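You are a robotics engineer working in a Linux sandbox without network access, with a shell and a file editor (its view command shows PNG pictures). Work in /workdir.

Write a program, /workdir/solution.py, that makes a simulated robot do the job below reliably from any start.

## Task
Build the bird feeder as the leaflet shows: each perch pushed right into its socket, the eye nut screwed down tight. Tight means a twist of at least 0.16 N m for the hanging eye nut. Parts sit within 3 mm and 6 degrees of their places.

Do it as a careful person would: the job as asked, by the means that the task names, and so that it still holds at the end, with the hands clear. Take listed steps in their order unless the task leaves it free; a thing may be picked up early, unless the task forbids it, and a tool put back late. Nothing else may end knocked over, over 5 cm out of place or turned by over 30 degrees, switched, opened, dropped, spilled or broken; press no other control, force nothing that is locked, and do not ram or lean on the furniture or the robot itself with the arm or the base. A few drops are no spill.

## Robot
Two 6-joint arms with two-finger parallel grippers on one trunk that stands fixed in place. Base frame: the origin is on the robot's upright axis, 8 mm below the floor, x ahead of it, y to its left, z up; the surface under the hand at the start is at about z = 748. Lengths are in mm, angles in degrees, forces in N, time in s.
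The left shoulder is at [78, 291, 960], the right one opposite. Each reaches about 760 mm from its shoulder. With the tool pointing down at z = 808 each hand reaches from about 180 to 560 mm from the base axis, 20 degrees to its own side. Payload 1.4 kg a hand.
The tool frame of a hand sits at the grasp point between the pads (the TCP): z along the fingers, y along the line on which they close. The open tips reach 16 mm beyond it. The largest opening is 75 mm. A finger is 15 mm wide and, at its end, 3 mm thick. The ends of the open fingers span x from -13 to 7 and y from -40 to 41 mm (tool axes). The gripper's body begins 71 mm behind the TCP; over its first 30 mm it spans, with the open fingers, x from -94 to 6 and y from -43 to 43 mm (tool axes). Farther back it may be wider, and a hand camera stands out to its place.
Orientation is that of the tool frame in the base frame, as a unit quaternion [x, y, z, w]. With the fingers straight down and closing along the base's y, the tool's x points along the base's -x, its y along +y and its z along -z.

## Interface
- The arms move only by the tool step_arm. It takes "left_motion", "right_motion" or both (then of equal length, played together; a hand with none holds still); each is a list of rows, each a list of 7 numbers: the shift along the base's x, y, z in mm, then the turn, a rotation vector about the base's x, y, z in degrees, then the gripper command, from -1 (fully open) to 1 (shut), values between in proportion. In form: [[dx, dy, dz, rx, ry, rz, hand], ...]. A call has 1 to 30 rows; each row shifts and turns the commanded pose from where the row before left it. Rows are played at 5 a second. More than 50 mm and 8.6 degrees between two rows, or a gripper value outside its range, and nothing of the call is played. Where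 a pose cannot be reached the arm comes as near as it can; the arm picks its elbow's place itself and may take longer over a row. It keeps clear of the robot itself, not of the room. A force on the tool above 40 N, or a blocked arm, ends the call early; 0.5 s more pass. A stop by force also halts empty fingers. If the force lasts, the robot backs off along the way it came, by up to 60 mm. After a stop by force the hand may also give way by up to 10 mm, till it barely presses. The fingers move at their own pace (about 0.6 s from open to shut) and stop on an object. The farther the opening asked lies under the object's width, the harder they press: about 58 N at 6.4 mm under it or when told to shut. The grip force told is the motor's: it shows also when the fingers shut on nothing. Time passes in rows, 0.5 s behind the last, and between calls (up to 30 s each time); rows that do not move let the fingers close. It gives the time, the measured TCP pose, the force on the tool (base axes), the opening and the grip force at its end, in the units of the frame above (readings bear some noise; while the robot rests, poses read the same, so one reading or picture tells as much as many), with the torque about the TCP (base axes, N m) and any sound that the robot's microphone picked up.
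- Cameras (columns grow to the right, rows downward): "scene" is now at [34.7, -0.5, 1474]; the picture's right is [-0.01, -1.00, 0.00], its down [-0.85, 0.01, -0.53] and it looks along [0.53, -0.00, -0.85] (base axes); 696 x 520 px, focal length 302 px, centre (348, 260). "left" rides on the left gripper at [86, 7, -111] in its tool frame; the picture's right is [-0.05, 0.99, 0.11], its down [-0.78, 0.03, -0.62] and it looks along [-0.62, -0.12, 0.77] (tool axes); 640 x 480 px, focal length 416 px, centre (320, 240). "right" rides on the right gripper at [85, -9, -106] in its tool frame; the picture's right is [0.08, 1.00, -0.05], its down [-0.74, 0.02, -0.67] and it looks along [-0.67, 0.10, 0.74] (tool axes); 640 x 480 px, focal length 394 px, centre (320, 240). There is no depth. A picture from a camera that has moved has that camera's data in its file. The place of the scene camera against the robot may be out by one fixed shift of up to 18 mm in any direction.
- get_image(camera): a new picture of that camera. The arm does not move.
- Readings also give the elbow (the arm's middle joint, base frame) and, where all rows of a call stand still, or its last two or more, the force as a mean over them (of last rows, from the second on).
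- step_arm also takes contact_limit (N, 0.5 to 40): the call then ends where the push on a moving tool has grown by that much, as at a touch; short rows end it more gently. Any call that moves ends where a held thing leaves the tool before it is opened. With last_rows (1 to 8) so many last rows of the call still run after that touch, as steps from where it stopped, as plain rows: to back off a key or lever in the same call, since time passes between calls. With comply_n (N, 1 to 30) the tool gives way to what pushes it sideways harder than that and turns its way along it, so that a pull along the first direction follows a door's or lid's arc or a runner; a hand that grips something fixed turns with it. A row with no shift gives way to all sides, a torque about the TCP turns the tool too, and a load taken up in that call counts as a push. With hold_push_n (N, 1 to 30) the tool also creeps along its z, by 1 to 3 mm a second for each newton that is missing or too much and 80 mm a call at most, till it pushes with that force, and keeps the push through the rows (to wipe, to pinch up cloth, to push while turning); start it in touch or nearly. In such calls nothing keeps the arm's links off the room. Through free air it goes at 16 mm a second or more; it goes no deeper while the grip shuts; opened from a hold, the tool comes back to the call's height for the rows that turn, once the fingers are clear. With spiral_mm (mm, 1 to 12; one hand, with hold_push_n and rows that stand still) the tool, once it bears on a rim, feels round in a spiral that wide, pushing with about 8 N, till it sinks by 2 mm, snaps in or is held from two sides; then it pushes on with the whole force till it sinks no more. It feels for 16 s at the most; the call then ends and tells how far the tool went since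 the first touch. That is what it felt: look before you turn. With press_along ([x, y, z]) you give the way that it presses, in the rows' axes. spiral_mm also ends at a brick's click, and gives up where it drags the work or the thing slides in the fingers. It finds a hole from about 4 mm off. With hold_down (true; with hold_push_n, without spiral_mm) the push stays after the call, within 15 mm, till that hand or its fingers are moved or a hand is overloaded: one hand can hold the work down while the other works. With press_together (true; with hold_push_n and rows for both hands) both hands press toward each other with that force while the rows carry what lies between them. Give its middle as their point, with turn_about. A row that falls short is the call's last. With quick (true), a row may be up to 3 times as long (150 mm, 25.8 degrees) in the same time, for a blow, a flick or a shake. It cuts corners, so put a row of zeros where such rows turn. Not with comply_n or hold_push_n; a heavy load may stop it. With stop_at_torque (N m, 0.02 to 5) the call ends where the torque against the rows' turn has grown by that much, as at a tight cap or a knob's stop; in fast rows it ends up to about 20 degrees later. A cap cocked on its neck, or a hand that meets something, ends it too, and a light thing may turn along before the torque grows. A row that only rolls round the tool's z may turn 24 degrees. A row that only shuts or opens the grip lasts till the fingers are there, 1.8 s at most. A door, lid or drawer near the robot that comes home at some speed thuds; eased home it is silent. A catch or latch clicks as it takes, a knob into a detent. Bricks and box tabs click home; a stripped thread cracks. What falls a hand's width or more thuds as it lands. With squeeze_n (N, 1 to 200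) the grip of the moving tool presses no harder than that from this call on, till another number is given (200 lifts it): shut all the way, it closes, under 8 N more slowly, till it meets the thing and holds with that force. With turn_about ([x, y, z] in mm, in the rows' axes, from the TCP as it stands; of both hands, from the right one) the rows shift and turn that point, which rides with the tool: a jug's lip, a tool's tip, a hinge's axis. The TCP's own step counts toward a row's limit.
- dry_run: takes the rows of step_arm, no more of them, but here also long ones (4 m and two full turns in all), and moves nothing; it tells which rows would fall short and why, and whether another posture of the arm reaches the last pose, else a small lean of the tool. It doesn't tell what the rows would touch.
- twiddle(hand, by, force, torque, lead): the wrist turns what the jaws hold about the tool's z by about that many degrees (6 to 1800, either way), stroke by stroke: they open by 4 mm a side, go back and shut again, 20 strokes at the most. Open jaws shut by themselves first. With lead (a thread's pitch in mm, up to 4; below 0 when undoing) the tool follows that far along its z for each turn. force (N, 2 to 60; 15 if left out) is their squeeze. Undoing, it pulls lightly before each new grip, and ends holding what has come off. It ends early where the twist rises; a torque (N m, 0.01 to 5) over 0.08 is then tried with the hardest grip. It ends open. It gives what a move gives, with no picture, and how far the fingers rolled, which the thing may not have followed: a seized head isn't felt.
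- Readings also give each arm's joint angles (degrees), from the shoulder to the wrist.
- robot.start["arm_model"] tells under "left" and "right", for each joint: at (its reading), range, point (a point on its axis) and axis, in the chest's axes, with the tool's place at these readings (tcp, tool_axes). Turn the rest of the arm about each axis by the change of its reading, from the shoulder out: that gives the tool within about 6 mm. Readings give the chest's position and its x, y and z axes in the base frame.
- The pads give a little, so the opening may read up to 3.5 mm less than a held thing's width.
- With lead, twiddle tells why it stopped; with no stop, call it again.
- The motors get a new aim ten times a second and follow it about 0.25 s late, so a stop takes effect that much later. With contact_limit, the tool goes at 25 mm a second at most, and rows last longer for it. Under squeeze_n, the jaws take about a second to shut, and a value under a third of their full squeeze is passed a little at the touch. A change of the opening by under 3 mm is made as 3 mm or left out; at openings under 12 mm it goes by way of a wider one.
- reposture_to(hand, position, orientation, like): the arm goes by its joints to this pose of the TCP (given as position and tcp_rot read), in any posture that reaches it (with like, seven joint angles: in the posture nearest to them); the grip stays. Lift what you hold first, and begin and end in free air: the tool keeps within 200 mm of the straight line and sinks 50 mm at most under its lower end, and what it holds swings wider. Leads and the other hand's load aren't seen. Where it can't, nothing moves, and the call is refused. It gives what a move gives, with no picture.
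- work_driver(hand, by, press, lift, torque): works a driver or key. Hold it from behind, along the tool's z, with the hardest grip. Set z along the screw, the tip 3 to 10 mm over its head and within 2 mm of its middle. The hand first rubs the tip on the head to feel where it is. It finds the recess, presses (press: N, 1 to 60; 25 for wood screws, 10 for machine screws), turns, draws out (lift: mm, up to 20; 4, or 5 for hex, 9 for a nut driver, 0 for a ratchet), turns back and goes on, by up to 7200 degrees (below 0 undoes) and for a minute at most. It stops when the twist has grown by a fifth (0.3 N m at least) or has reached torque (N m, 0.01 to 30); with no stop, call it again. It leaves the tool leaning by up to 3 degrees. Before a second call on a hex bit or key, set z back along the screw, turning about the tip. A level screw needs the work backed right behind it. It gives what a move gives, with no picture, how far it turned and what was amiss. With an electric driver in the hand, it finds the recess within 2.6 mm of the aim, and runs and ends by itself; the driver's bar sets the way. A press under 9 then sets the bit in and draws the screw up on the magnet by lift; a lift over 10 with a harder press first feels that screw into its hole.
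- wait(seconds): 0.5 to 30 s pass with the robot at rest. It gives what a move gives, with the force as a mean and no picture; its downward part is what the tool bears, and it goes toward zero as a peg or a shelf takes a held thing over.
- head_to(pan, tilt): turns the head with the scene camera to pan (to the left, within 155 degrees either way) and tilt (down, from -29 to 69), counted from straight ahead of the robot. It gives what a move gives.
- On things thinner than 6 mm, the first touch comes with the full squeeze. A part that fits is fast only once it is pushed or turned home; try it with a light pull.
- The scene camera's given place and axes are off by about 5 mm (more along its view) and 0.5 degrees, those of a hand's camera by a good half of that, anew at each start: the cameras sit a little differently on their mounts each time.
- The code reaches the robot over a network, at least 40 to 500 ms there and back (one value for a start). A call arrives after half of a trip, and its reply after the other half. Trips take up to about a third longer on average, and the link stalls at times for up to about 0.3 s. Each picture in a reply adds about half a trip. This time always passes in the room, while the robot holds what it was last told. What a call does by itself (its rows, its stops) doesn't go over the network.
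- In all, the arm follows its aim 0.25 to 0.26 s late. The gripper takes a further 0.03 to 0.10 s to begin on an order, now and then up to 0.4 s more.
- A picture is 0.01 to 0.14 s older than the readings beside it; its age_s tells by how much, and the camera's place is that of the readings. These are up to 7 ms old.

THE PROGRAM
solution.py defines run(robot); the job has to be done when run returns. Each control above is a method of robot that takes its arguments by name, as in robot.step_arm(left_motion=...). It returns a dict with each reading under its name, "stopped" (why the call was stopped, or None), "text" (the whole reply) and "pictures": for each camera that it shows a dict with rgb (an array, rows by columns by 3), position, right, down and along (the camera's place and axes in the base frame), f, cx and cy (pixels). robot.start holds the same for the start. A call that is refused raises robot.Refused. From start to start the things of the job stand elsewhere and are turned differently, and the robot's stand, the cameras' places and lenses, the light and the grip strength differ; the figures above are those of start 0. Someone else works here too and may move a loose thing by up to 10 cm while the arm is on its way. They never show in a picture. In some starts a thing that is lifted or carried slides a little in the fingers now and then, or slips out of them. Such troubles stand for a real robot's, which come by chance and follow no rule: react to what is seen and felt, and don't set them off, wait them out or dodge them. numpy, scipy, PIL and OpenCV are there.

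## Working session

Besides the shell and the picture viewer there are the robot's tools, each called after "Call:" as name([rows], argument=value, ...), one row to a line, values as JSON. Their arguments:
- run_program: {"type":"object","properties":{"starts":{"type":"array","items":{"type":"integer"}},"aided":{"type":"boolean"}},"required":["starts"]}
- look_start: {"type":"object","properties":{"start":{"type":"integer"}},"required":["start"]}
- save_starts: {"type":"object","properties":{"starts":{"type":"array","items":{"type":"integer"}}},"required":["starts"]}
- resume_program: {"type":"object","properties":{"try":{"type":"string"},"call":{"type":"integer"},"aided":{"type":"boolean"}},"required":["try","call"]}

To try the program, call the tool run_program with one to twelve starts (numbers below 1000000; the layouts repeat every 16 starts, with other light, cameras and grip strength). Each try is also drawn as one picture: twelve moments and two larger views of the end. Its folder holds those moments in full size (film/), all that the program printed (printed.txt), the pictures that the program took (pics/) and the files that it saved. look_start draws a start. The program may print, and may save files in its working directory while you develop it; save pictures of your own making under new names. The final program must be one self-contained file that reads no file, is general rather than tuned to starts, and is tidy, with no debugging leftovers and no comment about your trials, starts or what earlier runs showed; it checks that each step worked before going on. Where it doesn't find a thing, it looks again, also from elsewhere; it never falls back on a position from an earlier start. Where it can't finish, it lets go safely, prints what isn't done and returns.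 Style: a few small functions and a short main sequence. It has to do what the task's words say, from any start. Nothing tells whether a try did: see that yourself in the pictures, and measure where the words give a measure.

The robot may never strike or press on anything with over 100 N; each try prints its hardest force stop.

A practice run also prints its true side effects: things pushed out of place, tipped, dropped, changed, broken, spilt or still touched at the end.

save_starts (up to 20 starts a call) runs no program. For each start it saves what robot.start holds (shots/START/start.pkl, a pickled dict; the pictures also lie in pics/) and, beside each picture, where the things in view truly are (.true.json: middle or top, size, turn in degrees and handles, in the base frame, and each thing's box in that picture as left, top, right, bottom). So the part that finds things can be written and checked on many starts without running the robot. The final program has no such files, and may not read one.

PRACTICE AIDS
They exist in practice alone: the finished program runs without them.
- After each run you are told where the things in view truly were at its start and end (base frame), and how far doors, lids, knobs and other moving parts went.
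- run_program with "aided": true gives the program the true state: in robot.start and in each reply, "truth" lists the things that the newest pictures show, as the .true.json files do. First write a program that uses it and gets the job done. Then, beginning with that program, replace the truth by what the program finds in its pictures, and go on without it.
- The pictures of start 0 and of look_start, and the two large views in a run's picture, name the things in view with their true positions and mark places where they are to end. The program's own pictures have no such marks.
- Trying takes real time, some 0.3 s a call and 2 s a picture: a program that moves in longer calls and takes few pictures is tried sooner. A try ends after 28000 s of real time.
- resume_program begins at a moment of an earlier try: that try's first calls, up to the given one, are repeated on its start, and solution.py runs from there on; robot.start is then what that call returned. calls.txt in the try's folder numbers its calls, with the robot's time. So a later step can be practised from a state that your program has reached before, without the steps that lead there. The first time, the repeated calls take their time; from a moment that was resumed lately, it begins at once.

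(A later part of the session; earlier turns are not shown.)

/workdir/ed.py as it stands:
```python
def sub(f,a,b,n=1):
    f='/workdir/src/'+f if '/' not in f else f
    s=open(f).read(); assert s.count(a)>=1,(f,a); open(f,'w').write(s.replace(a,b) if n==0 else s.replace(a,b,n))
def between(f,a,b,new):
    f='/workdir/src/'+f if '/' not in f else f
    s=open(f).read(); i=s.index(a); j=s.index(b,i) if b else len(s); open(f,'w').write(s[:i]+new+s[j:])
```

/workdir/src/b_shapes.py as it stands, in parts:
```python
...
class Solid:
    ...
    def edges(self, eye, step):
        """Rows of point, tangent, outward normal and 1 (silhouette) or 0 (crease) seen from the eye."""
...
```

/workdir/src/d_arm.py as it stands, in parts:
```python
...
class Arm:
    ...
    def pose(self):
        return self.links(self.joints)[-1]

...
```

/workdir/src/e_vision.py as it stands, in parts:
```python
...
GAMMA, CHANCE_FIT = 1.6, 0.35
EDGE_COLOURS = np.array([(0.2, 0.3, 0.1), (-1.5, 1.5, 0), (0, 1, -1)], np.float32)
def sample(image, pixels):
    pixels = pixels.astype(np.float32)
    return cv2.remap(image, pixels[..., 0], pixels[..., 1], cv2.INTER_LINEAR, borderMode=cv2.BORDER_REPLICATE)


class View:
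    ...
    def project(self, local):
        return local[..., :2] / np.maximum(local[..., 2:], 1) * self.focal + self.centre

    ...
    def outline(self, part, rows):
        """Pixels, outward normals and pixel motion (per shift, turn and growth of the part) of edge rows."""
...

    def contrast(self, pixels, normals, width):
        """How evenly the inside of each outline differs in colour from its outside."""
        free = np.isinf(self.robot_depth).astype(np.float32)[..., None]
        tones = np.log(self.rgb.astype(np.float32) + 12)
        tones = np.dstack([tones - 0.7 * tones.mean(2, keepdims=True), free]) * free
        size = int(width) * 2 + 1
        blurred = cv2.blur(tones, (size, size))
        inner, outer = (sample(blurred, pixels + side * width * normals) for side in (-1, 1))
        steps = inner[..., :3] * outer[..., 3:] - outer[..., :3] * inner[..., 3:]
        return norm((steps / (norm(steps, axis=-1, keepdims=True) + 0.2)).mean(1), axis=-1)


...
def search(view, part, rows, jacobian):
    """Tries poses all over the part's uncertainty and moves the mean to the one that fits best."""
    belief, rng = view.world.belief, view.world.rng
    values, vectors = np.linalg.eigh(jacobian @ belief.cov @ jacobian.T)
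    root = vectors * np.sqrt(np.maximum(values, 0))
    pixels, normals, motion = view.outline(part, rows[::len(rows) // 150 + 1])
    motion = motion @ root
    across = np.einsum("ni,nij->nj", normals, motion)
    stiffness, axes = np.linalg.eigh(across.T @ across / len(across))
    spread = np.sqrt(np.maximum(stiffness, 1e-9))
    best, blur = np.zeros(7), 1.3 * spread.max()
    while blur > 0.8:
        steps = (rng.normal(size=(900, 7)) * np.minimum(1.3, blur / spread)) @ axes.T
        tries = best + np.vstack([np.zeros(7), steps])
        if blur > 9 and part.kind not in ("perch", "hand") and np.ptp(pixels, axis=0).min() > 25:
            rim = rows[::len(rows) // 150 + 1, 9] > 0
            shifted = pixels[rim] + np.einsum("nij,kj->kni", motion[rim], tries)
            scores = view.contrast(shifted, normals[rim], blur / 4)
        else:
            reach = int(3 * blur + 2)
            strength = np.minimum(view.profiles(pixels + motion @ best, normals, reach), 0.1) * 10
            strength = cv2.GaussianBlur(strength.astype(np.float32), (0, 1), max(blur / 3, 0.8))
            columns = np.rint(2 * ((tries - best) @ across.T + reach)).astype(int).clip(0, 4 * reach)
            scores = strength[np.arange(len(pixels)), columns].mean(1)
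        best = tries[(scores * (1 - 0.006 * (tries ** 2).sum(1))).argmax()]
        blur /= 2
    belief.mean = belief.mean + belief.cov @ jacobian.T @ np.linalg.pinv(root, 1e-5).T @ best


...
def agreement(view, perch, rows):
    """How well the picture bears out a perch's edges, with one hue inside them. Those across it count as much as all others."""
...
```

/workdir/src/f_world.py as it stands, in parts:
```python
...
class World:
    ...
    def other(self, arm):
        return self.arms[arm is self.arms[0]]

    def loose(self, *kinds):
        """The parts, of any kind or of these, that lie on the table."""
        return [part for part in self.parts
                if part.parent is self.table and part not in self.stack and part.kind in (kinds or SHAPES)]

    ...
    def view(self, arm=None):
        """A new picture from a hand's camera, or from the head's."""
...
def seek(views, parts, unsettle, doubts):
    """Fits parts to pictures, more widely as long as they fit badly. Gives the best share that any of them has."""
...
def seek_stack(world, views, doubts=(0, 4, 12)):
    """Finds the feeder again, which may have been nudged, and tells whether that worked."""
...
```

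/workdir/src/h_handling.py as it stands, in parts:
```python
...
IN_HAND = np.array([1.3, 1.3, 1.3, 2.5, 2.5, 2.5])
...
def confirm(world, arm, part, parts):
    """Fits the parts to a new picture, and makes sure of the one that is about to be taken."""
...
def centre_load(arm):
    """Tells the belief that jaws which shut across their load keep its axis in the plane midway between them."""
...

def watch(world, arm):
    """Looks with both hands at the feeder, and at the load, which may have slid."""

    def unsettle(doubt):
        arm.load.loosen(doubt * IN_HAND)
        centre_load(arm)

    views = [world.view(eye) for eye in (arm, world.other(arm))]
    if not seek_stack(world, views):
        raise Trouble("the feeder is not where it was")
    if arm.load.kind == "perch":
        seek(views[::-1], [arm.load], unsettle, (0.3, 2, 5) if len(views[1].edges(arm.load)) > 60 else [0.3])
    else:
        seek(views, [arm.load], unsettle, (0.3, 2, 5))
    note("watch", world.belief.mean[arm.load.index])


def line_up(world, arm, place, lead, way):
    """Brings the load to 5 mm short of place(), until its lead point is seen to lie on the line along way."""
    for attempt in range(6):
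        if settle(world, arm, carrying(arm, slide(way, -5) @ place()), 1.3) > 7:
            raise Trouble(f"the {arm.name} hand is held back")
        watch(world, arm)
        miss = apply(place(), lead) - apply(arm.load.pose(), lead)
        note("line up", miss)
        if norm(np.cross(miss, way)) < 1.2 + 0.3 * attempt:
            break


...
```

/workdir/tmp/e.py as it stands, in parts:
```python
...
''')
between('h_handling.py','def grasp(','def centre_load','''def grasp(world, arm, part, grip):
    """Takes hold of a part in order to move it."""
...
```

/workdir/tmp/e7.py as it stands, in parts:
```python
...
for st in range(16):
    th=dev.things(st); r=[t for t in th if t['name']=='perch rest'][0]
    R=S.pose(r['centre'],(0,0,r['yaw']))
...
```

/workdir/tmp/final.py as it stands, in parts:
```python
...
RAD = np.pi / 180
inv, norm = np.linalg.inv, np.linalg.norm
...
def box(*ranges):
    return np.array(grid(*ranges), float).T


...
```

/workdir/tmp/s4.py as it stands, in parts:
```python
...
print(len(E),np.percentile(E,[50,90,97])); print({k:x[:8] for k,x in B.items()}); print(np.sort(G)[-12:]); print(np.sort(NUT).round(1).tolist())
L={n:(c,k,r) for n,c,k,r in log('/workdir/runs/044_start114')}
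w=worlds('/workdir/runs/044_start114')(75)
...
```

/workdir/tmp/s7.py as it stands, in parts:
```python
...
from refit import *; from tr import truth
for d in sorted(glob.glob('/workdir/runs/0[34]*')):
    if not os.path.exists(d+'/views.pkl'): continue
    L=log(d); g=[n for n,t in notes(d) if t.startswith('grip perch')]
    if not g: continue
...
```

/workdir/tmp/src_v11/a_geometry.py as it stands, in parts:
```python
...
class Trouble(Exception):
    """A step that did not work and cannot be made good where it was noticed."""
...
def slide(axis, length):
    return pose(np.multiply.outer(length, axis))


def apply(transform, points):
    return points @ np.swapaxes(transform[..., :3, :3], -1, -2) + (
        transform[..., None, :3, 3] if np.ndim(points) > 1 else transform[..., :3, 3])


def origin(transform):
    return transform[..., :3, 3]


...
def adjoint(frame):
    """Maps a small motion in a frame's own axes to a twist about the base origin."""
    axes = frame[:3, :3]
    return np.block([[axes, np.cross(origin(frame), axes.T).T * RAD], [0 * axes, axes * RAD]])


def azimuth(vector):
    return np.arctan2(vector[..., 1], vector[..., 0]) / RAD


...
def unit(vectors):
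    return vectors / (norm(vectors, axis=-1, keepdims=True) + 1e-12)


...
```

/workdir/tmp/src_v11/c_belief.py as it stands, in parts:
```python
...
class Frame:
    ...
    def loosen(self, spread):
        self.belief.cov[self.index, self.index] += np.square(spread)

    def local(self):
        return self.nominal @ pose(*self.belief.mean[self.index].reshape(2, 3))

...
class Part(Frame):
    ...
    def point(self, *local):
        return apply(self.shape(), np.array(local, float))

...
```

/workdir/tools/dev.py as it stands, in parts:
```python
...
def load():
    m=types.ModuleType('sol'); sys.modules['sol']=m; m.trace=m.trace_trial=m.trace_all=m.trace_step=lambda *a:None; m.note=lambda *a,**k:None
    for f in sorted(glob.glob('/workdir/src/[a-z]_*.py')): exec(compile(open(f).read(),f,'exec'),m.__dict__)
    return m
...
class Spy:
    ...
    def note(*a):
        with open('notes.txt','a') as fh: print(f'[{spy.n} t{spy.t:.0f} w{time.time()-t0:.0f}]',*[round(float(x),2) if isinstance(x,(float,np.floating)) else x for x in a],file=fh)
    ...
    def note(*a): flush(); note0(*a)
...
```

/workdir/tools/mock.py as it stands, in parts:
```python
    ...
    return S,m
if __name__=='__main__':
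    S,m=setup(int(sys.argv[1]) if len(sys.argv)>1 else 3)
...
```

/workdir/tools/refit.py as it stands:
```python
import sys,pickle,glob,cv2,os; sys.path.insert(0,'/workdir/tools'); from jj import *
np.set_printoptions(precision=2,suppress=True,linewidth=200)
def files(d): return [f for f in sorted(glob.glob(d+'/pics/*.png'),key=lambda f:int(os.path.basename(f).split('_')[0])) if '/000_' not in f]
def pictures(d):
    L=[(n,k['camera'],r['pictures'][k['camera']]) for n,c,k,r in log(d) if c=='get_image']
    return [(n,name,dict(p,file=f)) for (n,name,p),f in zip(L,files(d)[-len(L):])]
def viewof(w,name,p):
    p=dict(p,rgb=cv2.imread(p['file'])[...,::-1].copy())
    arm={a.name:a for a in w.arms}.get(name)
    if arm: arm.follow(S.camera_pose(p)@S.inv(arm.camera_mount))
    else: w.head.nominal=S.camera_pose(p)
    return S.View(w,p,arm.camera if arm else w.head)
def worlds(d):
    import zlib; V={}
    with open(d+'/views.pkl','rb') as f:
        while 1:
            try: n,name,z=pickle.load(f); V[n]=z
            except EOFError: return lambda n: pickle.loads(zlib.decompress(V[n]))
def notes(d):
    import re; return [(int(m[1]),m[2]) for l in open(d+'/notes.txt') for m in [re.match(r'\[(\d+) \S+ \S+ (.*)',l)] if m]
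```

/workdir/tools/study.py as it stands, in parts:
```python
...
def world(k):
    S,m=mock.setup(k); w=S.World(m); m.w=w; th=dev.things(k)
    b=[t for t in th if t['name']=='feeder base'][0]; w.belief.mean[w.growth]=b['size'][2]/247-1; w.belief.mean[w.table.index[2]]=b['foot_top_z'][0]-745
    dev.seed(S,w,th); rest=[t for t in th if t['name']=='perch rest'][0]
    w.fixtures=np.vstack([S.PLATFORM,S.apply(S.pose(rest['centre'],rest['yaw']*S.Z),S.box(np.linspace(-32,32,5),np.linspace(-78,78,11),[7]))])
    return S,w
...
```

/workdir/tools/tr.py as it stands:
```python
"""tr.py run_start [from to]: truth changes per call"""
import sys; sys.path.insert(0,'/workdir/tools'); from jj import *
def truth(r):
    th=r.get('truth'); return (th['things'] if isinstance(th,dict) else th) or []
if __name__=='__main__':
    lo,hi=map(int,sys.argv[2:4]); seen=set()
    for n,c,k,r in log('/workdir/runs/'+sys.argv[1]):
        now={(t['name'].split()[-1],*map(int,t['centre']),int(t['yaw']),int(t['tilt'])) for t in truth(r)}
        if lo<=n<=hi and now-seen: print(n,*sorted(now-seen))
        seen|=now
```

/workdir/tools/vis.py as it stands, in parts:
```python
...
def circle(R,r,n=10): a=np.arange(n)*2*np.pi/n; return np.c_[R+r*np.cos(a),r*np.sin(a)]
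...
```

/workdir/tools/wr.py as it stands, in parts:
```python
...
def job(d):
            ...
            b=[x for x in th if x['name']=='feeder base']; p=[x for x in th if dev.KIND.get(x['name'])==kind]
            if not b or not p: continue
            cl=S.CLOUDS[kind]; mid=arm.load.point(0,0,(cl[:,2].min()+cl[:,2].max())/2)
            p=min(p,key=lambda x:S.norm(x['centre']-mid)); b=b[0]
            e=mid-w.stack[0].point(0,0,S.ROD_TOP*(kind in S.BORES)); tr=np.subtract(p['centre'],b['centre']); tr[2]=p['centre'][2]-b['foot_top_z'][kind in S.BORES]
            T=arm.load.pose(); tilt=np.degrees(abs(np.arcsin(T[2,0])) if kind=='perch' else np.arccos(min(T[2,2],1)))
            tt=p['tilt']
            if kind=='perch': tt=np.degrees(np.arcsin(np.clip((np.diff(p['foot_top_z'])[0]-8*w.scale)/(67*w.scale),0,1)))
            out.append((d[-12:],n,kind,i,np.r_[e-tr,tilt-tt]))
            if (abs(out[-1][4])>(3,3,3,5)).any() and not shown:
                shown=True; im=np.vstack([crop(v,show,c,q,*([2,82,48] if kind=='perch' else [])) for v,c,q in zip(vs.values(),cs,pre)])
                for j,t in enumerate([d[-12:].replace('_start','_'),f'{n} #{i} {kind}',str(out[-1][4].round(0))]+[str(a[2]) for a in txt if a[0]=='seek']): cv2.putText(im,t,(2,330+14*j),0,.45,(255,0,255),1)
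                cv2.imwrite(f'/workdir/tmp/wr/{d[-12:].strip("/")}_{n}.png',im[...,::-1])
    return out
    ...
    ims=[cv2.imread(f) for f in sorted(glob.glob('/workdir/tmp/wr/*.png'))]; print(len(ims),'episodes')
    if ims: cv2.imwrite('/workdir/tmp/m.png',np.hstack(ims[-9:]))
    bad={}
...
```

```bash
cd /workdir && cat tools/dev.py
```

```text
"""development loader: executes src/*.py into one module 'sol' (picklable)"""
import sys,glob,types,pickle,os
def source(upto='z'):
    return ''.join(open(f).read() for f in sorted(glob.glob('/workdir/src/[a-z]_*.py')) if os.path.basename(f)[0]<=upto)
def load():
    m=types.ModuleType('sol'); sys.modules['sol']=m; m.trace=m.trace_trial=m.trace_all=m.trace_step=lambda *a:None; m.note=lambda *a,**k:None
    for f in sorted(glob.glob('/workdir/src/[a-z]_*.py')): exec(compile(open(f).read(),f,'exec'),m.__dict__)
    return m
KIND={'feeder base':'base','seed cone':'cone','port ring':'ring','seed tube':'tube','tube lid':'lid','rain roof':'roof','wooden perch':'perch','hanging eye nut':'nut'}
ORDER=['base','roof','ring','lid','cone','tube','nut','perch']
def things(start):
    import json; seen={}
    for c in('scene','left','right'):
        for t in json.load(open(f'/workdir/shots/{start}/pics/000_{c}.true.json'))['things']: seen[t['name'],tuple(t['centre'])]=t
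    return list(seen.values())
def seed(S,w,th,noise=0,sig=3):
    import numpy as np
    base=[t for t in th if t['name']=='feeder base'][0]; s=base['size'][2]/247; z0=base['foot_top_z'][0]; dz=w.level-z0
    for k in ORDER:
        for t in th:
            if KIND.get(t['name'])!=k: continue
            c=np.array(t['centre'],float)+[*w.rng.normal(size=2)*noise,dz]; sp=[sig,sig,.05,.02,.02,0]
            T=S.pose([*c[:2],w.level],(0,0,t['yaw']))
            if k=='ring': sp[5]=5
            if k=='perch': T=S.pose(c,(0,0,t['yaw'])); sp=[sig,sig,1.5,0,.5,4]
            if k=='nut': T=S.pose(c,(0,0,t['yaw']))@S.spin(S.X,106)@S.slide(S.Z,-22*s); sp=[sig,1,sig,3,6,3]
            w.parts.append(S.Part(w,k,T,sp))
def overlay(S,view,part,rows,im=None,k=2):
    import cv2,numpy as np
    if im is None:
        im=view.rgb.copy(); e=cv2.morphologyEx(np.isfinite(view.robot_depth).astype(np.uint8),cv2.MORPH_GRADIENT,np.ones((2,2),np.uint8)); im[e>0]=(255,128,0)
        im=cv2.resize(im,None,fx=k,fy=k,interpolation=cv2.INTER_CUBIC)
    if part is not None and len(rows):
        px,n,_=view.outline(part,rows); d,_,t=view.match(part,rows,2)
        for u,a,b in zip(px,d,t): cv2.circle(im,tuple(np.rint((u+.5)*k-.5).astype(int)),1,(0,255,255) if abs(a)<1 and b>.3 else (255,0,255),-1)
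    return im
def dots(view,px,ok,im=None,k=2):
    import cv2,numpy as np
    if im is None: im=overlay(None,view,None,[])
    for u,a in zip(px,ok): cv2.circle(im,tuple(np.rint((u+.5)*k-.5).astype(int)),1,(0,255,255) if a else (255,0,255),-1)
    return im
class Spy:
    """wraps the robot: numbers calls, logs replies"""
    def __init__(s,robot,n0=0): s.r=robot; s.start=robot.start; s.Refused=robot.Refused; s.n=n0; s.last=robot.start; s.t=0; s.truth={}; s.w0=__import__("time").time(); s.cap=6000
    def __getattr__(s,name):
        def f(**k):
            import time
            if time.time()-s.w0>s.cap: raise KeyboardInterrupt('dev cap')
            r=getattr(s.r,name)(**k); s.n+=1
            if 'left_position' in r: s.last=r; s.t=r.get('t',0)
            s.any=r
            with open('log.pkl','ab') as fh: pickle.dump((s.n,name,k,{a:(b if a!='pictures' else {c:{x:y for x,y in p.items() if x!='rgb'} for c,p in b.items()}) for a,b in r.items()}),fh)
            return r
        return f
def rig(S,robot,draw=True):
    import numpy as np,cv2,time
    np.set_printoptions(suppress=True,linewidth=200,precision=2)
    spy=Spy(robot); t0=time.time()
    def note(*a):
        with open('notes.txt','a') as fh: print(f'[{spy.n} t{spy.t:.0f} w{time.time()-t0:.0f}]',*[round(float(x),2) if isinstance(x,(float,np.floating)) else x for x in a],file=fh)
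    cur={}; note0=note
    def flush():
        for v,c in list(cur.items()):
            del cur[v]; note0(f'  look{v.n}',v.name,' '.join(c['txt']))
            if draw:
                im=None
                for part,(px,ok) in c['rows'].items(): im=dots(v,px,ok,im)
                if im is not None: cv2.imwrite(f'o{v.n:04d}.jpg',im[...,::-1],[1,85])
    def note(*a): flush(); note0(*a)
    last={}
    def trace(view,part,rows,share,sur):
        if part.kind=='hand': return note0('HAND',share,sur,part.belief.mean[part.camera.index])
        px,n,_=view.outline(part,rows); d,_,t=view.match(part,rows,2); last.setdefault((view.n,part),[]).append((share,sur,px,(abs(d)<1)&(t>.3)))
    def trace_all(view,shares,count):
        c=cur.setdefault(view,dict(txt=[],rows={}))
        for part,s in shares.items():
            L=last.get((view.n,part))
            if s is None or not L: continue
            share,sur,px,ok=min(L,key=lambda e:abs(e[0]-s)) if s else max(L,key=lambda e:e[0])
            c['txt'].append(f'{part.kind}:{share:.2f}/{sur:.0f}'.replace(':0.',':.')+'!'*(not s)); c['rows'][part]=px,ok
        for k in [k for k in last if k[0]<view.n-3]: del last[k]
    S.trace_all=trace_all; S.trace_step=lambda w,name:checkpoint(w,name.replace(' ','_'))
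    view0=S.World.view
    def view(w,arm=None):
        v=view0(w,arm); v.n,v.name=spy.n,arm.name if arm else 'scene'
        if draw:
            import zlib; w.robot=None
            with open('views.pkl','ab') as fh: pickle.dump((v.n,v.name,zlib.compress(pickle.dumps(w),1)),fh)
            w.robot=spy
        return v
    S.note,S.trace,S.World.view=note,trace,view
    return spy
def checkpoint(w,name,**extra):
    spy=w.robot; w.robot=None
    with open(f'ck_{name}.pkl','wb') as fh: pickle.dump((w,spy.n,extra),fh)
    w.robot=spy; sys.modules['sol'].note('CHECKPOINT',name,'call',spy.n)
def restore(spy,path):
    w,n,extra=pickle.load(open(path,'rb')); w.robot=spy; spy.n=n
    for a in w.arms:
        if not hasattr(a,'lag'): a.lag=sys.modules['sol'].Lag()
    return w,extra
def topdown(S,w,ghost=(),k=.45):
    """top view: x up, y left"""
    import cv2,numpy as np
    im=np.full((int(950*k),int(1500*k),3),255,np.uint8); f=lambda p:np.c_[(750-p[:,1])*k,(950-p[:,0])*k].astype(np.int32)
    for q in f(w.fixtures): cv2.circle(im,tuple(q),1,(150,150,150),-1)
    col=dict(base=(0,100,0),roof=(0,170,0),ring=(0,60,0),lid=(0,0,220),cone=(0,200,220),tube=(220,180,120),nut=(0,120,200),perch=(40,70,140))
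    for p in w.parts: cv2.fillConvexPoly(im,cv2.convexHull(f(p.cloud())),col[p.kind])
    for a,q,c in [(a,a.joints,(0,0,0)) for a in w.arms]+[(a,q,(255,0,255)) for a,q in ghost]:
        for h,fr in a.pieces(q,a.opening): cv2.polylines(im,[cv2.convexHull(f(S.apply(fr,h.corners)))],True,c,1)
    return im
```

```bash
cd /workdir && export OMP_NUM_THREADS=1 PYTHONPATH=$PYTHONPATH:/workdir && cat > tools/pr.py <<'E'
"""pr.py tag glob: replay of the two looks before a perch is taken; errors versus truth (along, across, z, tilt)"""
import sys; sys.path.insert(0,'/workdir/tools')
from refit import *; from tr import truth
from multiprocessing import Pool
import os
if os.environ.get('PATCH'): exec(open(os.environ['PATCH']).read(),S.__dict__)
def job(d):
    L={n:(c,k,r) for n,c,k,r in log(d)}; P={n:(name,p) for n,name,p in pictures(d)}; W=worlds(d); out=[]
    for n,t in notes(d):
        if not t.startswith('grip perch'): continue
        a,b=[m for m in P if m<n][-2:]
        try: w=W(a); w2=W(b); w3=W(min(m for m in P if m>n))
        except Exception: continue
        arm=w.arms[P[a][0]=='right']; a3=w3.arms[P[a][0]=='right']
        if not a3.load or a3.load.kind!='perch' or getattr(w,'rest',None) is None: continue
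        part=[p for p in w.parts if p.index[0]==a3.load.index[0]][0]
        if part not in w.loose(): continue
        part.lay(part.pose(),2); ok=True; S.glide=S.detect=lambda *a:None; off=S.apply(S.inv(w.rest),S.origin(part.pose()))[0]
        for m,parts in (a,w.parts),(b,[part]):
            v=viewof(w,*P[m]); w.view=lambda _:v
            try: S.confirm(w,arm,part,parts)
            except S.Trouble: ok=False; break
        th=[x for m in range(max(a-3,1),b+1) for x in truth(L[m][2])]
        ps=[x for x in th if dev.KIND.get(x['name'])=='perch']; r=[x for x in th if x['name']=='perch rest']
        if not ps or not r: continue
        ref=[(x,q) for x in th for q in w.parts if dev.KIND.get(x['name'])==q.kind and q.kind in('base','roof','lid','cone')]
        g=np.median([S.origin(q.pose())[:2]-x['centre'][:2] for x,q in ref],0) if ref else np.zeros(2)
        T=part.pose(); c=S.origin(T)-[*g,w.level-r[0]['foot_top_z'][0]]; p=min(ps,key=lambda x:S.norm(x['centre']-c))
        tt=np.degrees(np.arcsin(np.clip((np.diff(p['foot_top_z'])[0]-8*w.scale)/(67*w.scale),0,1))); e=c-p['centre']
        out.append((d[-12:].strip('/').replace('_start','_'),n,ok,np.r_[e@S.unit(T[:3,0]*(1,1,0)),e@S.unit(np.cross(S.Z,T[:3,0])),e[2],np.degrees(np.arcsin(T[2,0])),tt,off,S.agreement(v,part,v.edges(part)) if ok else 0]))
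    return out
if __name__=='__main__':
    ds=[d for g in sys.argv[2:] for d in sorted(glob.glob('/workdir/runs/'+g)) if os.path.exists(d+'/views.pkl')]
    with Pool(2) as p: R=sum(p.map(job,ds,1),[])
    pickle.dump(R,open(f'/workdir/tmp/pr_{sys.argv[1]}.pkl','wb'))
    E=np.array([r[3] for r in R if r[2]]); print(len(R),len(E),'abs median',np.median(abs(E),0),'p90',np.percentile(abs(E),90,axis=0))
    for r in R:
        if not r[2] or abs(r[3][0])>4 or abs(r[3][2])>2 or abs(abs(r[3][3])-r[3][4])>3 or r[3][4]>3 or abs(r[3][5])>7: print(*r)
E
time python tools/pr.py a '0[34][1469]_*'
```

```text
108 108 abs median [1.18 0.77 0.38 0.15 0.   1.34 0.76] p90 [2.66 1.91 0.96 0.38 0.62 9.69 0.87]
039_53 304 True [ 2.24  1.1   0.38 -1.19  6.37 -0.43  0.74]
039_53 383 True [-1.4  -0.29 -0.82 -0.25  2.24 -8.54  0.83]
039_59 218 True [-6.87 -1.85 -0.25 -0.2   0.   -1.79  0.74]
039_59 404 True [-8.92 -2.83 -0.07 -0.13  0.    0.61  0.71]
039_59 472 True [ -1.07   3.36   0.11   0.08   0.   217.03   0.65]
039_60 252 True [ -2.58  -1.01   0.11   0.19   2.1  323.44   0.72]
039_60 455 True [  1.73  -0.19  -0.97   0.28   0.49 275.8    0.71]
039_62 340 True [ -1.68   0.84  -0.04  -0.14   0.87 -67.51   0.85]
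039_63 227 True [  2.09   0.52   0.02   0.06   0.   -22.68   0.59]
041_66 99 True [ -1.43 -10.96  -0.04  -0.05   0.02   9.93   0.88]
041_66 328 True [ 3.65 -0.96  1.98  3.28 10.39  7.41  0.74]
041_66 443 True [ -0.57  -0.56   0.5    0.98   1.76 -98.46   0.64]
041_70 166 True [-2.83 -1.2  -0.48 -0.24  0.21 -7.6   0.67]
041_71 167 True [-4.03  0.59 -0.03 -0.38  0.22  1.31  0.5 ]
041_76 162 True [ -1.01   0.36   0.95   0.01   0.51 209.54   0.73]
041_76 378 True [ 0.4   0.11 -0.02 -0.09  0.   25.33  0.84]
041_77 108 True [ 0.04  0.08  0.64  0.13  0.   21.75  0.69]
044_114 262 True [ 1.69 -0.82  0.74  1.46  5.17  9.59  0.73]
044_120 341 True [-4.88 10.9   0.13 -0.17  1.26  0.27  0.74]
044_121 130 True [ -2.62   0.78   0.75  -0.12   1.74 226.95   0.84]
real	1m29.084s
user	2m52.062s
sys	0m1.522s
```

```bash
cd /workdir && export OMP_NUM_THREADS=1 PYTHONPATH=$PYTHONPATH:/workdir && python tools/tr.py 044_start114 255 280 && cat > tmp/e8.py <<'E'
import sys; sys.path.insert(0,'/workdir/tools')
from refit import *; from tr import truth
d='/workdir/runs/044_start114'; P={n:(name,p) for n,name,p in pictures(d)}; W=worlds(d)
L={n:(c,k,r) for n,c,k,r in log(d)}
for n in (259,262,266,267,270):
    print(n,[(x['centre'],x['foot_top_z']) for x in truth(L[n][2]) if 'wooden' in x['name']])
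w=W(266); arm=w.arms[1]; ims=[]
for n in (266,267,269,270):
    v=viewof(w,*P[n]); S.seek_stack(w,[v]); part=arm.load
    c=v.project(S.apply(S.inv(v.camera.pose()),part.point(0,0,0))); k=4; wd,h=80,60
    im=cv2.resize(cv2.getRectSubPix(v.rgb,(2*wd,2*h),(float(c[0]),float(c[1]))),None,fx=k,fy=k,interpolation=cv2.INTER_CUBIC)
    for u in v.outline(part,v.edges(part))[0]: cv2.circle(im,tuple(np.rint((u-c+(wd,h))*k-.5).astype(int)),1,(0,255,255),-1)
    ims.append(im)
cv2.imwrite('tmp/m.png',np.vstack([np.hstack(ims[:2]),np.hstack(ims[2:])])[...,::-1])
E
python tmp/e8.py
```

```text
260 ('perch', 431, -47, 755, 104, 0) ('perch', 499, -12, 753, 87, 11)
262 ('perch', 499, -12, 753, 89, 12)
263 ('perch', 465, -31, 755, 98, 0) ('perch', 499, -13, 796, 89, 12) ('perch', 537, -20, 755, 99, 0) ('rest', 483, -28, 747, -82, 0)
264 ('perch', 454, 12, 778, 69, 23)
265 ('perch', 454, 11, 778, 69, 23)
268 ('perch', 444, -32, 755, 104, 0) ('perch', 464, 32, 766, 67, 28) ('perch', 477, -15, 755, 99, 0) ('perch', 549, -4, 755, 99, 0) ('rest', 495, -12, 747, -81, 0)
275 ('perch', 444, -32, 755, 104, 1) ('rest', 495, -12, 747, -82, 0)
276 ('ring', 490, 113, 773, -111, 0)
279 ('perch', 446, -28, 755, 102, 1) ('perch', 470, 37, 762, 67, 34) ('perch', 480, -12, 755, 97, 0) ('perch', 552, -3, 755, 97, 0) ('rest', 498, -9, 747, -83, 0)
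280 ('perch', 480, -11, 755, 97, 0) ('perch', 552, -2, 755, 97, 0)
259 [([431.0, -48.0, 755.0], [751.0, 759.0]), ([465.0, -30.0, 755.0], [751.0, 759.0]), ([498.0, -12.0, 754.0], [747.0, 761.0]), ([537.0, -19.0, 755.0], [751.0, 759.0])]
262 [([431.0, -47.0, 755.0], [751.0, 759.0]), ([465.0, -30.0, 755.0], [751.0, 759.0]), ([499.0, -12.0, 753.0], [743.0, 764.0]), ([537.0, -19.0, 755.0], [751.0, 759.0])]
266 [([431.0, -48.0, 755.0], [751.0, 759.0]), ([465.0, -31.0, 755.0], [751.0, 759.0]), ([454.0, 11.0, 778.0], [767.0, 788.0]), ([537.0, -20.0, 755.0], [751.0, 759.0])]
267 [([431.0, -48.0, 755.0], [751.0, 759.0]), ([465.0, -31.0, 755.0], [751.0, 759.0]), ([454.0, 11.0, 778.0], [767.0, 788.0]), ([537.0, -20.0, 755.0], [751.0, 759.0])]
270 [([444.0, -32.0, 755.0], [750.0, 759.0]), ([477.0, -15.0, 755.0], [751.0, 759.0]), ([464.0, 32.0, 766.0], [752.0, 781.0]), ([549.0, -4.0, 755.0], [751.0, 759.0])]
```

View /workdir/tmp/m.png

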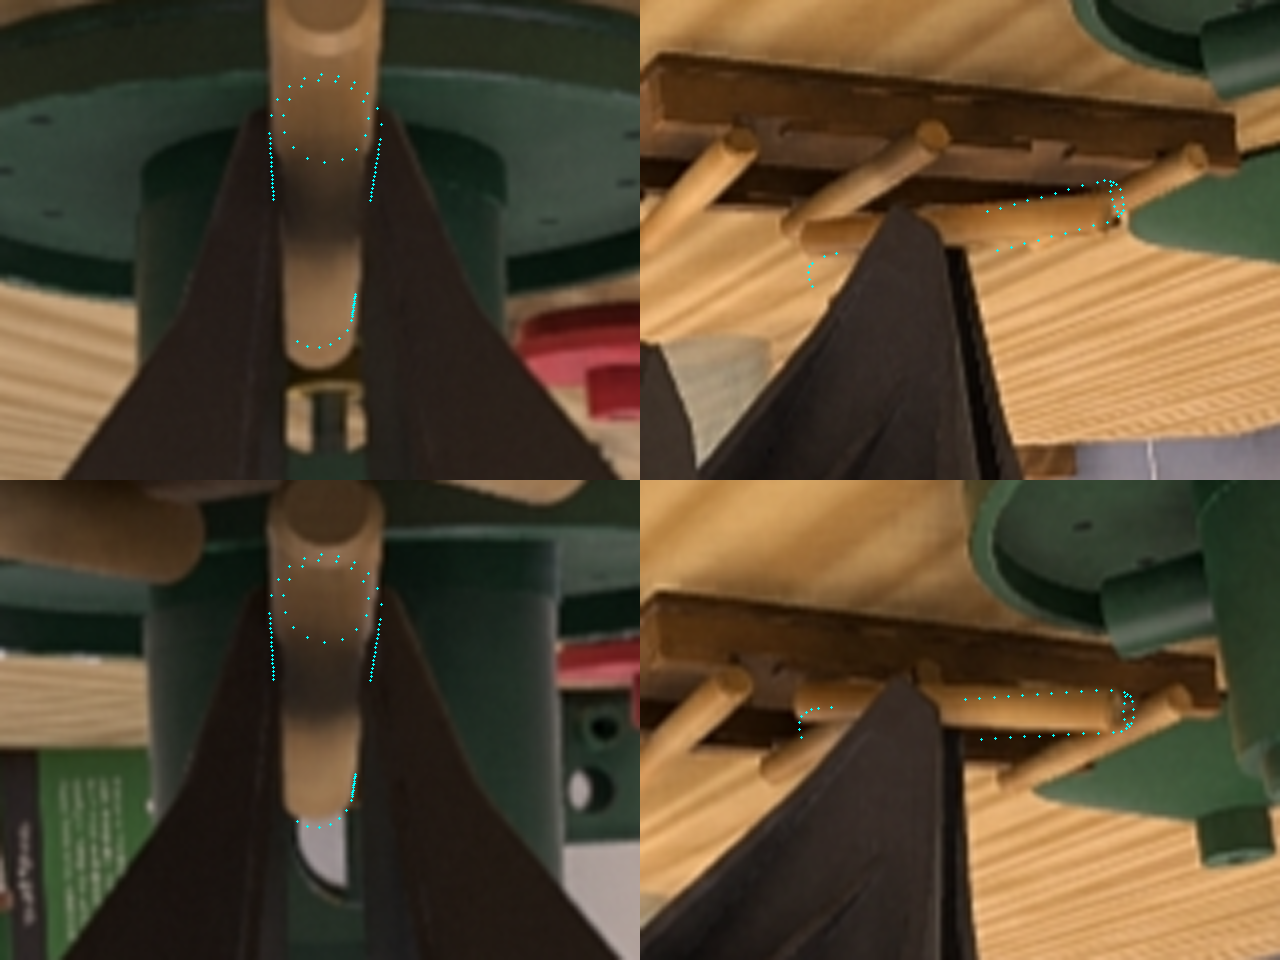

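```bash
cd /workdir && export OMP_NUM_THREADS=1 PYTHONPATH=$PYTHONPATH:/workdir && python - <<'E'
import pickle,numpy as np
np.set_printoptions(precision=1,suppress=True,linewidth=200)
R=pickle.load(open('tmp/wr_p.pkl','rb'))
eps=[]
for r in R:
    if r[3]==0: eps.append([])
    eps[-1].append(r)
print(len(eps))
for e in eps:
    E=np.array([r[4] for r in e])
    if (np.hypot(*E[1:,:2].T)>4).any() or (abs(E[1:,2])>3).any() or (abs(E[1:,3])>5).any(): print(e[0][0],e[0][1],' '.join(str(x.round(0).astype(int)).replace('  ',' ') for x in E[:5]))
E
```

```text
166
/036_start20 170 [ 7 1 -8 0] [-3 7 -8 -3] [-2 7 -8 -3] [-2 7 -8 -6]
/036_start28 180 [ 4 16 2 -2] [ 2 10 0 -2] [ 3 9 1 -2] [ 2 9 -1 -4] [ 3 10 -1 -2]
/036_start30 306 [ 2 1 0 -1] [ 2 2 0 -1] [ 2 1 -1 -2] [ 2 3 0 -1] [ 3 4 -1 -1]
/036_start30 442 [-2 -7 1 -3] [-1 -5 0 -2] [-1 -5 0 -3] [-3 -5 0 -2] [-3 -4 0 -3]
/041_start66 333 [ 1 -1 -1 -2] [ 1 -1 0 -3] [ 1 -1 -1 -2] [ 9 1 -3 -2] [15 1 -4 -3]
044_start113 273 [ 4 -2 -1 1] [ 4 7 -3 -1] [ 4 7 -1 -2] [ 4 5 -1 -1] [ 4 4 -1 -2]
044_start114 267 [ 1 3 10 -3] [ -1 -4 11 -14] [ -1 -3 11 -11] [ 1 -3 12 -7] [ 0 -3 13 -2]
```

```bash
cd /workdir && export OMP_NUM_THREADS=1 PYTHONPATH=$PYTHONPATH:/workdir && cat > tmp/e9.py <<'E'
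import sys; sys.path.insert(0,'/workdir/tools')
from refit import *; import time
from numpy.linalg import norm,inv
def support(v,part,steps):
    rows=v.edges(part); px,nr,mo=v.outline(part,rows)
    level=(cv2.blur(v.light,(17,17))**(1/S.GAMMA)+15)**S.GAMMA
    slopes=[np.float32(cv2.GaussianBlur(g/level,(0,0),.7)@S.EDGE_COLOURS.T/S.GAMMA) for g in np.gradient(v.light,axis=(1,0))]
    sh=px+np.einsum('nij,kj->kni',mo[...,:6],steps)
    st=norm(sum(S.sample(s,sh)*n[:,None] for s,n in zip(slopes,np.float32(nr.T))),axis=2)
    return np.average(st/(st+.03),1,1+rows[:,9])
ims=[]
for run,n in ('044_start114',267),('036_start20',170),('036_start28',180),('044_start113',273),('036_start30',442):
    d='/workdir/runs/'+run; P={n:(name,p) for n,name,p in pictures(d)}; W=worlds(d)
    w=W(n); arm=[a for a in w.arms if a.load][0]; part=arm.load; vs=[viewof(w,*P[m]) for m in (n-1,n)]; S.seek_stack(w,vs)
    t=time.time()
    g=S.box(np.arange(-12,12.1,.8),[0],np.arange(-12,12.1,.8),[0],np.arange(-18,18.1,1.2),[0])
    steps=g@(inv(S.adjoint(part.local()))@S.adjoint(S.slide(S.Z,10))).T
    sc=[support(v,part,steps) for v in vs]; tot=sum(sc)-.01*((g/6)**2).sum(1); b=tot.argmax(); print(run,g[b],[s[b] for s in sc],[s.max() for s in sc],[s[len(g)//2] for s in sc],time.time()-t)
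    col=[]
    pre=[v.outline(part,v.edges(part))[0] for v in vs]; w.belief.mean[part.index]+=steps[b]
    for v,q in zip(vs,pre):
        c=v.project(S.apply(S.inv(v.camera.pose()),part.point(0,0,0))); k=2; wd,h=80,90
        im=cv2.resize(cv2.getRectSubPix(v.rgb,(2*wd,2*h),(float(c[0]),float(c[1]))),None,fx=k,fy=k,interpolation=cv2.INTER_CUBIC)
        for px,cc in (q,(255,0,0)),(v.outline(part,v.edges(part))[0],(0,255,255)):
            for u in px: cv2.circle(im,tuple(np.rint((u-c+(wd,h))*k-.5).astype(int)),1,cc,-1)
        col.append(im[::-1,::-1])
    ims.append(np.vstack(col))
cv2.imwrite('tmp/m.png',np.hstack(ims)[...,::-1])
E
python tmp/e9.py
```

```text
044_start114 [ 4.   0.   2.4  0.  -9.6  0. ] [np.float64(0.7263328919421027), np.float64(0.6254582013792664)] [np.float64(0.7423464284314738), np.float64(0.6737183619091529)] [np.float64(0.46480300654838613), np.float64(0.4370842826844172)] 0.48317646980285645
036_start20 [-4.8  0.  -8.8  0.  -0.   0. ] [np.float64(0.6852566413288042), np.float64(0.6253778155301218)] [np.float64(0.6877118572006076), np.float64(0.7363913566152626)] [np.float64(0.23891967661150798), np.float64(0.4703478118596233)] 0.44589996337890625
036_start28 [12.   0.  -9.6  0.  -2.4  0. ] [np.float64(0.6529584908310104), np.float64(0.6218165274876267)] [np.float64(0.6994949242647956), np.float64(0.623121495900759)] [np.float64(0.605758423314375), np.float64(0.4660141096631093)] 0.31510162353515625
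044_start113 [-0.8  0.   1.6  0.  -0.   0. ] [np.float64(0.7247330386014211), np.float64(0.708967037358374)] [np.float64(0.7268921903201512), np.float64(0.7482642739448907)] [np.float64(0.7210104069539479), np.float64(0.6500083835057493)] 0.4130563735961914
036_start30 [-3.2  0.  -2.4  0.   4.8  0. ] [np.float64(0.7283028790942666), np.float64(0.72690488753671)] [np.float64(0.7283028790942666), np.float64(0.7831131517887115)] [np.float64(0.4188882974768374), np.float64(0.6969487741589546)] 0.5321214199066162
```

View /workdir/tmp/m.png

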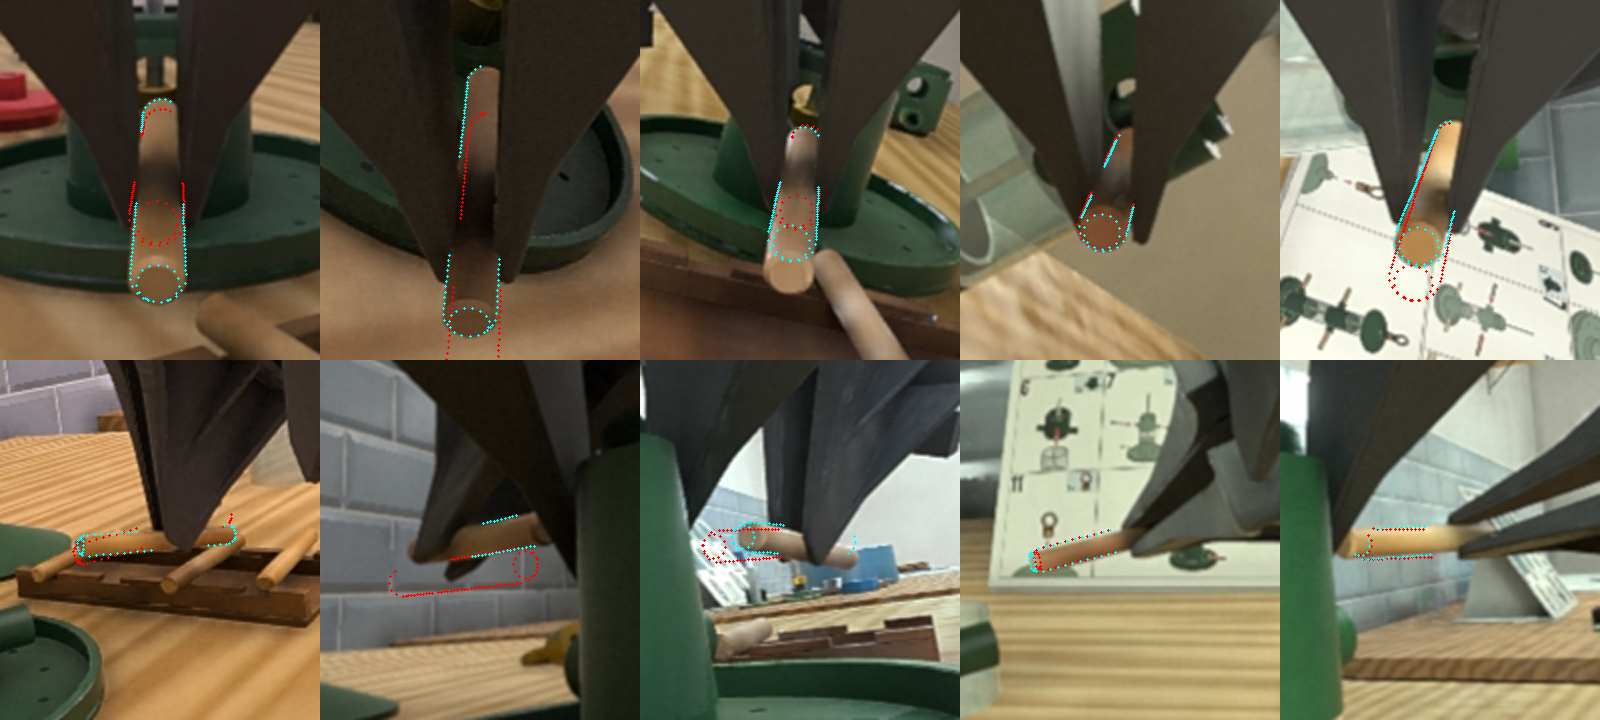

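```bash
cd /workdir && export OMP_NUM_THREADS=1 PYTHONPATH=$PYTHONPATH:/workdir && python - <<'E'
from ed import *
sub('e_vision.py','''    def contrast(self''','''    def support(self, part, steps):
        """How strong the picture's edges are along the part's outline after each of these small motions of it."""
        rows = self.edges(part)
        if len(rows) < 30:
            return 0
        pixels, normals, motion = self.outline(part, rows)
        level = (cv2.blur(self.light, (17, 17)) ** (1 / GAMMA) + 15) ** GAMMA
        slopes = [cv2.GaussianBlur(slope / level, (0, 0), 1) @ EDGE_COLOURS.T / GAMMA for slope in np.gradient(self.light, axis=(1, 0))]
        shifted = pixels + np.tensordot(steps, motion[..., :6], (1, 2))
        strength = norm(sum(sample(slope, shifted) * share[:, None] for slope, share in zip(slopes, np.float32(normals.T))), axis=2)
        return np.average(strength / (strength + 0.03), 1, 1 + rows[:, 9])

    def contrast(self''')
between('h_handling.py','def watch','def line_up','''def trace_slip(views, perch):
    """Tries all the ways in which a perch can have slid and swung between the jaws against both pictures at once."""
    local = perch.local()
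    pinch = pose(10 * Z, -azimuth(local[[0, 2], 0]) * Y)
    slips = box(np.linspace(-20, 20, 35), [0], np.linspace(-10, 10, 29), [0], np.linspace(-20, 20, 31), [0])
    steps = slips @ adjoint(inv(local) @ pinch).T / np.repeat((1, RAD), 3)
    scores = sum(view.support(perch, steps) for view in views) - 0.035 * np.log1p(slips ** 2 @ (0.1, 0, 0.4, 0, 0.2, 0))
    perch.belief.mean[perch.index] += steps[scores.argmax()]
    perch.loosen(IN_HAND * min(norm(slips[scores.argmax()]) / 4, 1.5))
    note("slip", slips[scores.argmax(), ::2], scores.max(), scores[len(scores) // 2])


def watch(world, arm):
    """Looks with both hands at the feeder, and at the load, which may have slid."""

    def unsettle(doubt):
        arm.load.loosen(doubt * IN_HAND)
        centre_load(arm)

    views = [world.view(eye) for eye in (arm, world.other(arm))]
    if not seek_stack(world, views):
        raise Trouble("the feeder is not where it was")
    if arm.load.kind == "perch":
        follow_slip(views, arm.load)
        seek(views[::-1], [arm.load], unsettle, [0.3])
    else:
        seek(views, [arm.load], unsettle, (0.3, 2, 5))
    note("watch", world.belief.mean[arm.load.index])


'''.replace('trace_slip','follow_slip'))
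sub('./tools/wr.py',"[str(a[2]) for a in txt if a[0]=='seek']","[str(a[2]) for a in txt if a[0]=='seek']+[str(a[1].round(0))+'%.2f %.2f'%a[2:] for a in txt if a[0]=='slip']")
sub('./tools/wr.py',"np.r_[e-tr,tilt-tt]))","np.r_[e-tr,tilt-tt],T[:3,0],[a[1:] for a in txt if a[0]=='slip']))")
E
grep -n "trace\|note" tools/build.py; cat > tmp/wrs.py <<'E'
import pickle,numpy as np,sys
np.set_printoptions(precision=1,suppress=True,linewidth=200)
for tag in sys.argv[1:]:
    R=pickle.load(open(f'/workdir/tmp/wr_{tag}.pkl','rb')); eps=[]
    for r in R:
        if r[3]==0: eps.append([])
        eps[-1].append(r)
    E=np.array([r[4] for r in R if r[3]>0]); lat=np.hypot(*E[:,:2].T)
    print(tag,len(eps),len(E),'lat med %.2f p90 %.2f >3: %d | z med %.2f abs p90 %.2f >3: %d | tilt p90 %.1f >5: %d'%(np.median(lat),np.percentile(lat,90),(lat>3).sum(),np.median(E[:,2]),np.percentile(abs(E[:,2]),90),(abs(E[:,2])>3).sum(),np.percentile(abs(E[:,3]),90),(abs(E[:,3])>5).sum()))
    for e in eps if tag==sys.argv[-1] else []:
        E=np.array([r[4] for r in e])
        if (np.hypot(*E[1:,:2].T)>4).any() or (abs(E[1:,2])>3).any() or (abs(E[1:,3])>5).any(): print(e[0][0],e[0][1],' '.join(str(x.round(0).astype(int)).replace('  ',' ') for x in E[:6]))
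E
timeout 575 python tools/wr.py q '0[34][1469]_*' perch
```

```text
6:    if isinstance(n,ast.Expr) and isinstance(n.value,ast.Call) and isinstance(n.value.func,ast.Name) and re.fullmatch('note|trace.*',n.value.func.id):
9:assert not re.search(r'\b(note|trace\w*)\(',out)
perch 703 lat med 1.26 p90 2.58 >3: 44 | z med -0.34 abs p90 1.04 >3: 1 | tilt p90 2.5 >5: 0
23 episodes
034_16 perch 293:4 298:8; 036_22 perch 126:4; 036_24 perch 215:4; 036_27 perch 520:4 523:5 526:4; 036_30 perch 316:4 445:5 450:5; 039_59 perch 366:4 371:4 376:4; 041_66 perch 354:4; 041_71 perch 367:4; 041_78 perch 120:6; 044_113 perch 276:8; 044_121 perch 154:4 160:4
```

```bash
cd /workdir && python tmp/wrs.py p q; ls tmp/wr
```

```text
p 166 703 lat med 1.28 p90 2.73 >3: 50 | z med -0.34 abs p90 1.11 >3: 14 | tilt p90 2.6 >5: 5
q 166 703 lat med 1.26 p90 2.58 >3: 44 | z med -0.34 abs p90 1.04 >3: 1 | tilt p90 2.5 >5: 0
/034_start16 283 [-2 0 0 -1] [-2 -1 0 0] [-2 -2 0 -1] [-2 -4 0 -1] [-2 -8 0 -1]
/036_start24 212 [-2 -3 -1 1] [-2 -4 -1 0] [-1 -1 -1 0] [ 0 -1 -1 0]
/036_start27 517 [-3 3 1 -2] [-3 3 1 -1] [-3 3 1 -2] [-3 3 1 -2] [-3 3 1 -2]
/036_start30 442 [-2 -7 0 -3] [-1 -5 0 -2] [-1 -5 0 -2] [-1 -7 0 -2] [-1 -5 0 -2] [-1 -4 0 -2]
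/039_start59 355 [ 3 -1 1 -2] [ 2 0 1 -2] [ 2 -4 1 -1] [ 2 -4 1 -2] [ 2 -3 1 -2] [ 1 -3 0 -2]
/041_start78 104 [ 1 0 0 -2] [ 1 0 0 -3] [ 1 -3 0 -2] [ 2 -5 -1 -2] [ 0 -3 0 -3]
044_start113 273 [ 4 -2 -1 1] [ 4 7 -3 -1] [ 0 3 -1 -2] [ 0 3 0 -1] [ 0 2 0 -2]
044_start121 135 [ 0 -2 0 -2] [ 0 -1 0 -2] [ 0 0 0 -1] [ 0 -2 0 -1] [ 0 -4 -1 -2] [ 1 -4 -1 -2]
034_start16_293.png
036_start22_126.png
036_start24_212.png
036_start26_239.png
036_start26_287.png
036_start26_336.png
036_start26_386.png
036_start26_433.png
036_start27_517.png
036_start28_132.png
036_start30_316.png
036_start30_442.png
036_start30_513.png
039_start49_298.png
039_start52_392.png
039_start59_366.png
039_start62_141.png
041_start66_415.png
041_start71_361.png
041_start78_120.png
044_start113_166.png
044_start113_273.png
044_start121_154.png
```

```bash
cd /workdir && python - <<'E'
import cv2,numpy as np,pickle
fs='034_start16_293 041_start78_120 039_start59_366 044_start113_273 044_start121_154 036_start30_442 041_start71_361 036_start22_126'.split()
cv2.imwrite('tmp/m.png',np.hstack([cv2.imread(f'tmp/wr/{f}.png') for f in fs]))
R=pickle.load(open('tmp/wr_q.pkl','rb')); np.set_printoptions(precision=1,suppress=True)
A=np.array([[r[3],*r[6][0][0],r[6][0][1]-r[6][0][2]] for r in R if len(r)>6])
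for i in range(5):
    a=A[A[:,0]==i]; n=np.linalg.norm(a[:,1:4],axis=1); print(i,len(a),(n>0).sum(),(n>3).sum(),(n>6).sum())
for r in R:
    if len(r)>6 and r[3]>1 and np.linalg.norm(r[6][0][0])>3: print(r[0],r[1],r[3],r[4],r[6][0][0],'%.2f %.2f'%r[6][0][1:])
E
```

```text
0 166 126 21 12
1 157 31 1 0
2 156 37 4 1
3 156 20 2 0
4 134 16 3 0
/034_start16 293 3 [-1.8 -3.8 -0.2 -0.5] [-2.4  1.4  1.3] 1.36 1.31
/034_start16 298 4 [-1.6 -8.1 -0.5 -0.6] [-4.7 -0.7 -2.7] 1.28 1.20
/034_start25 159 4 [ 0.1  0.2 -1.4 -2. ] [ 1.2 -0.7  2.7] 0.71 0.63
/036_start24 218 2 [-0.9 -0.7 -0.9  0.2] [3.5 0.  0. ] 1.26 1.14
/039_start59 366 2 [ 1.8 -3.9  0.7 -0.9] [-3.5  1.4  1.3] 1.31 1.30
/041_start78 115 2 [ 1.1 -2.8 -0.  -1.7] [-3.5  0.7  1.3] 1.30 1.25
/041_start78 120 3 [ 1.7 -5.4 -0.7 -2.5] [-3.5  0.7  0. ] 1.33 1.30
044_start113 284 2 [-0.2  3.3 -0.8 -2.2] [-3.5  2.9 -9.3] 1.32 0.80
044_start114 292 4 [-0.1  0.6 -0.8 -2.2] [2.4 0.  4. ] 0.68 0.47
044_start114 299 5 [ 0.3 -0.4 -0.9 -2. ] [0.  0.7 4. ] 0.67 0.53
```

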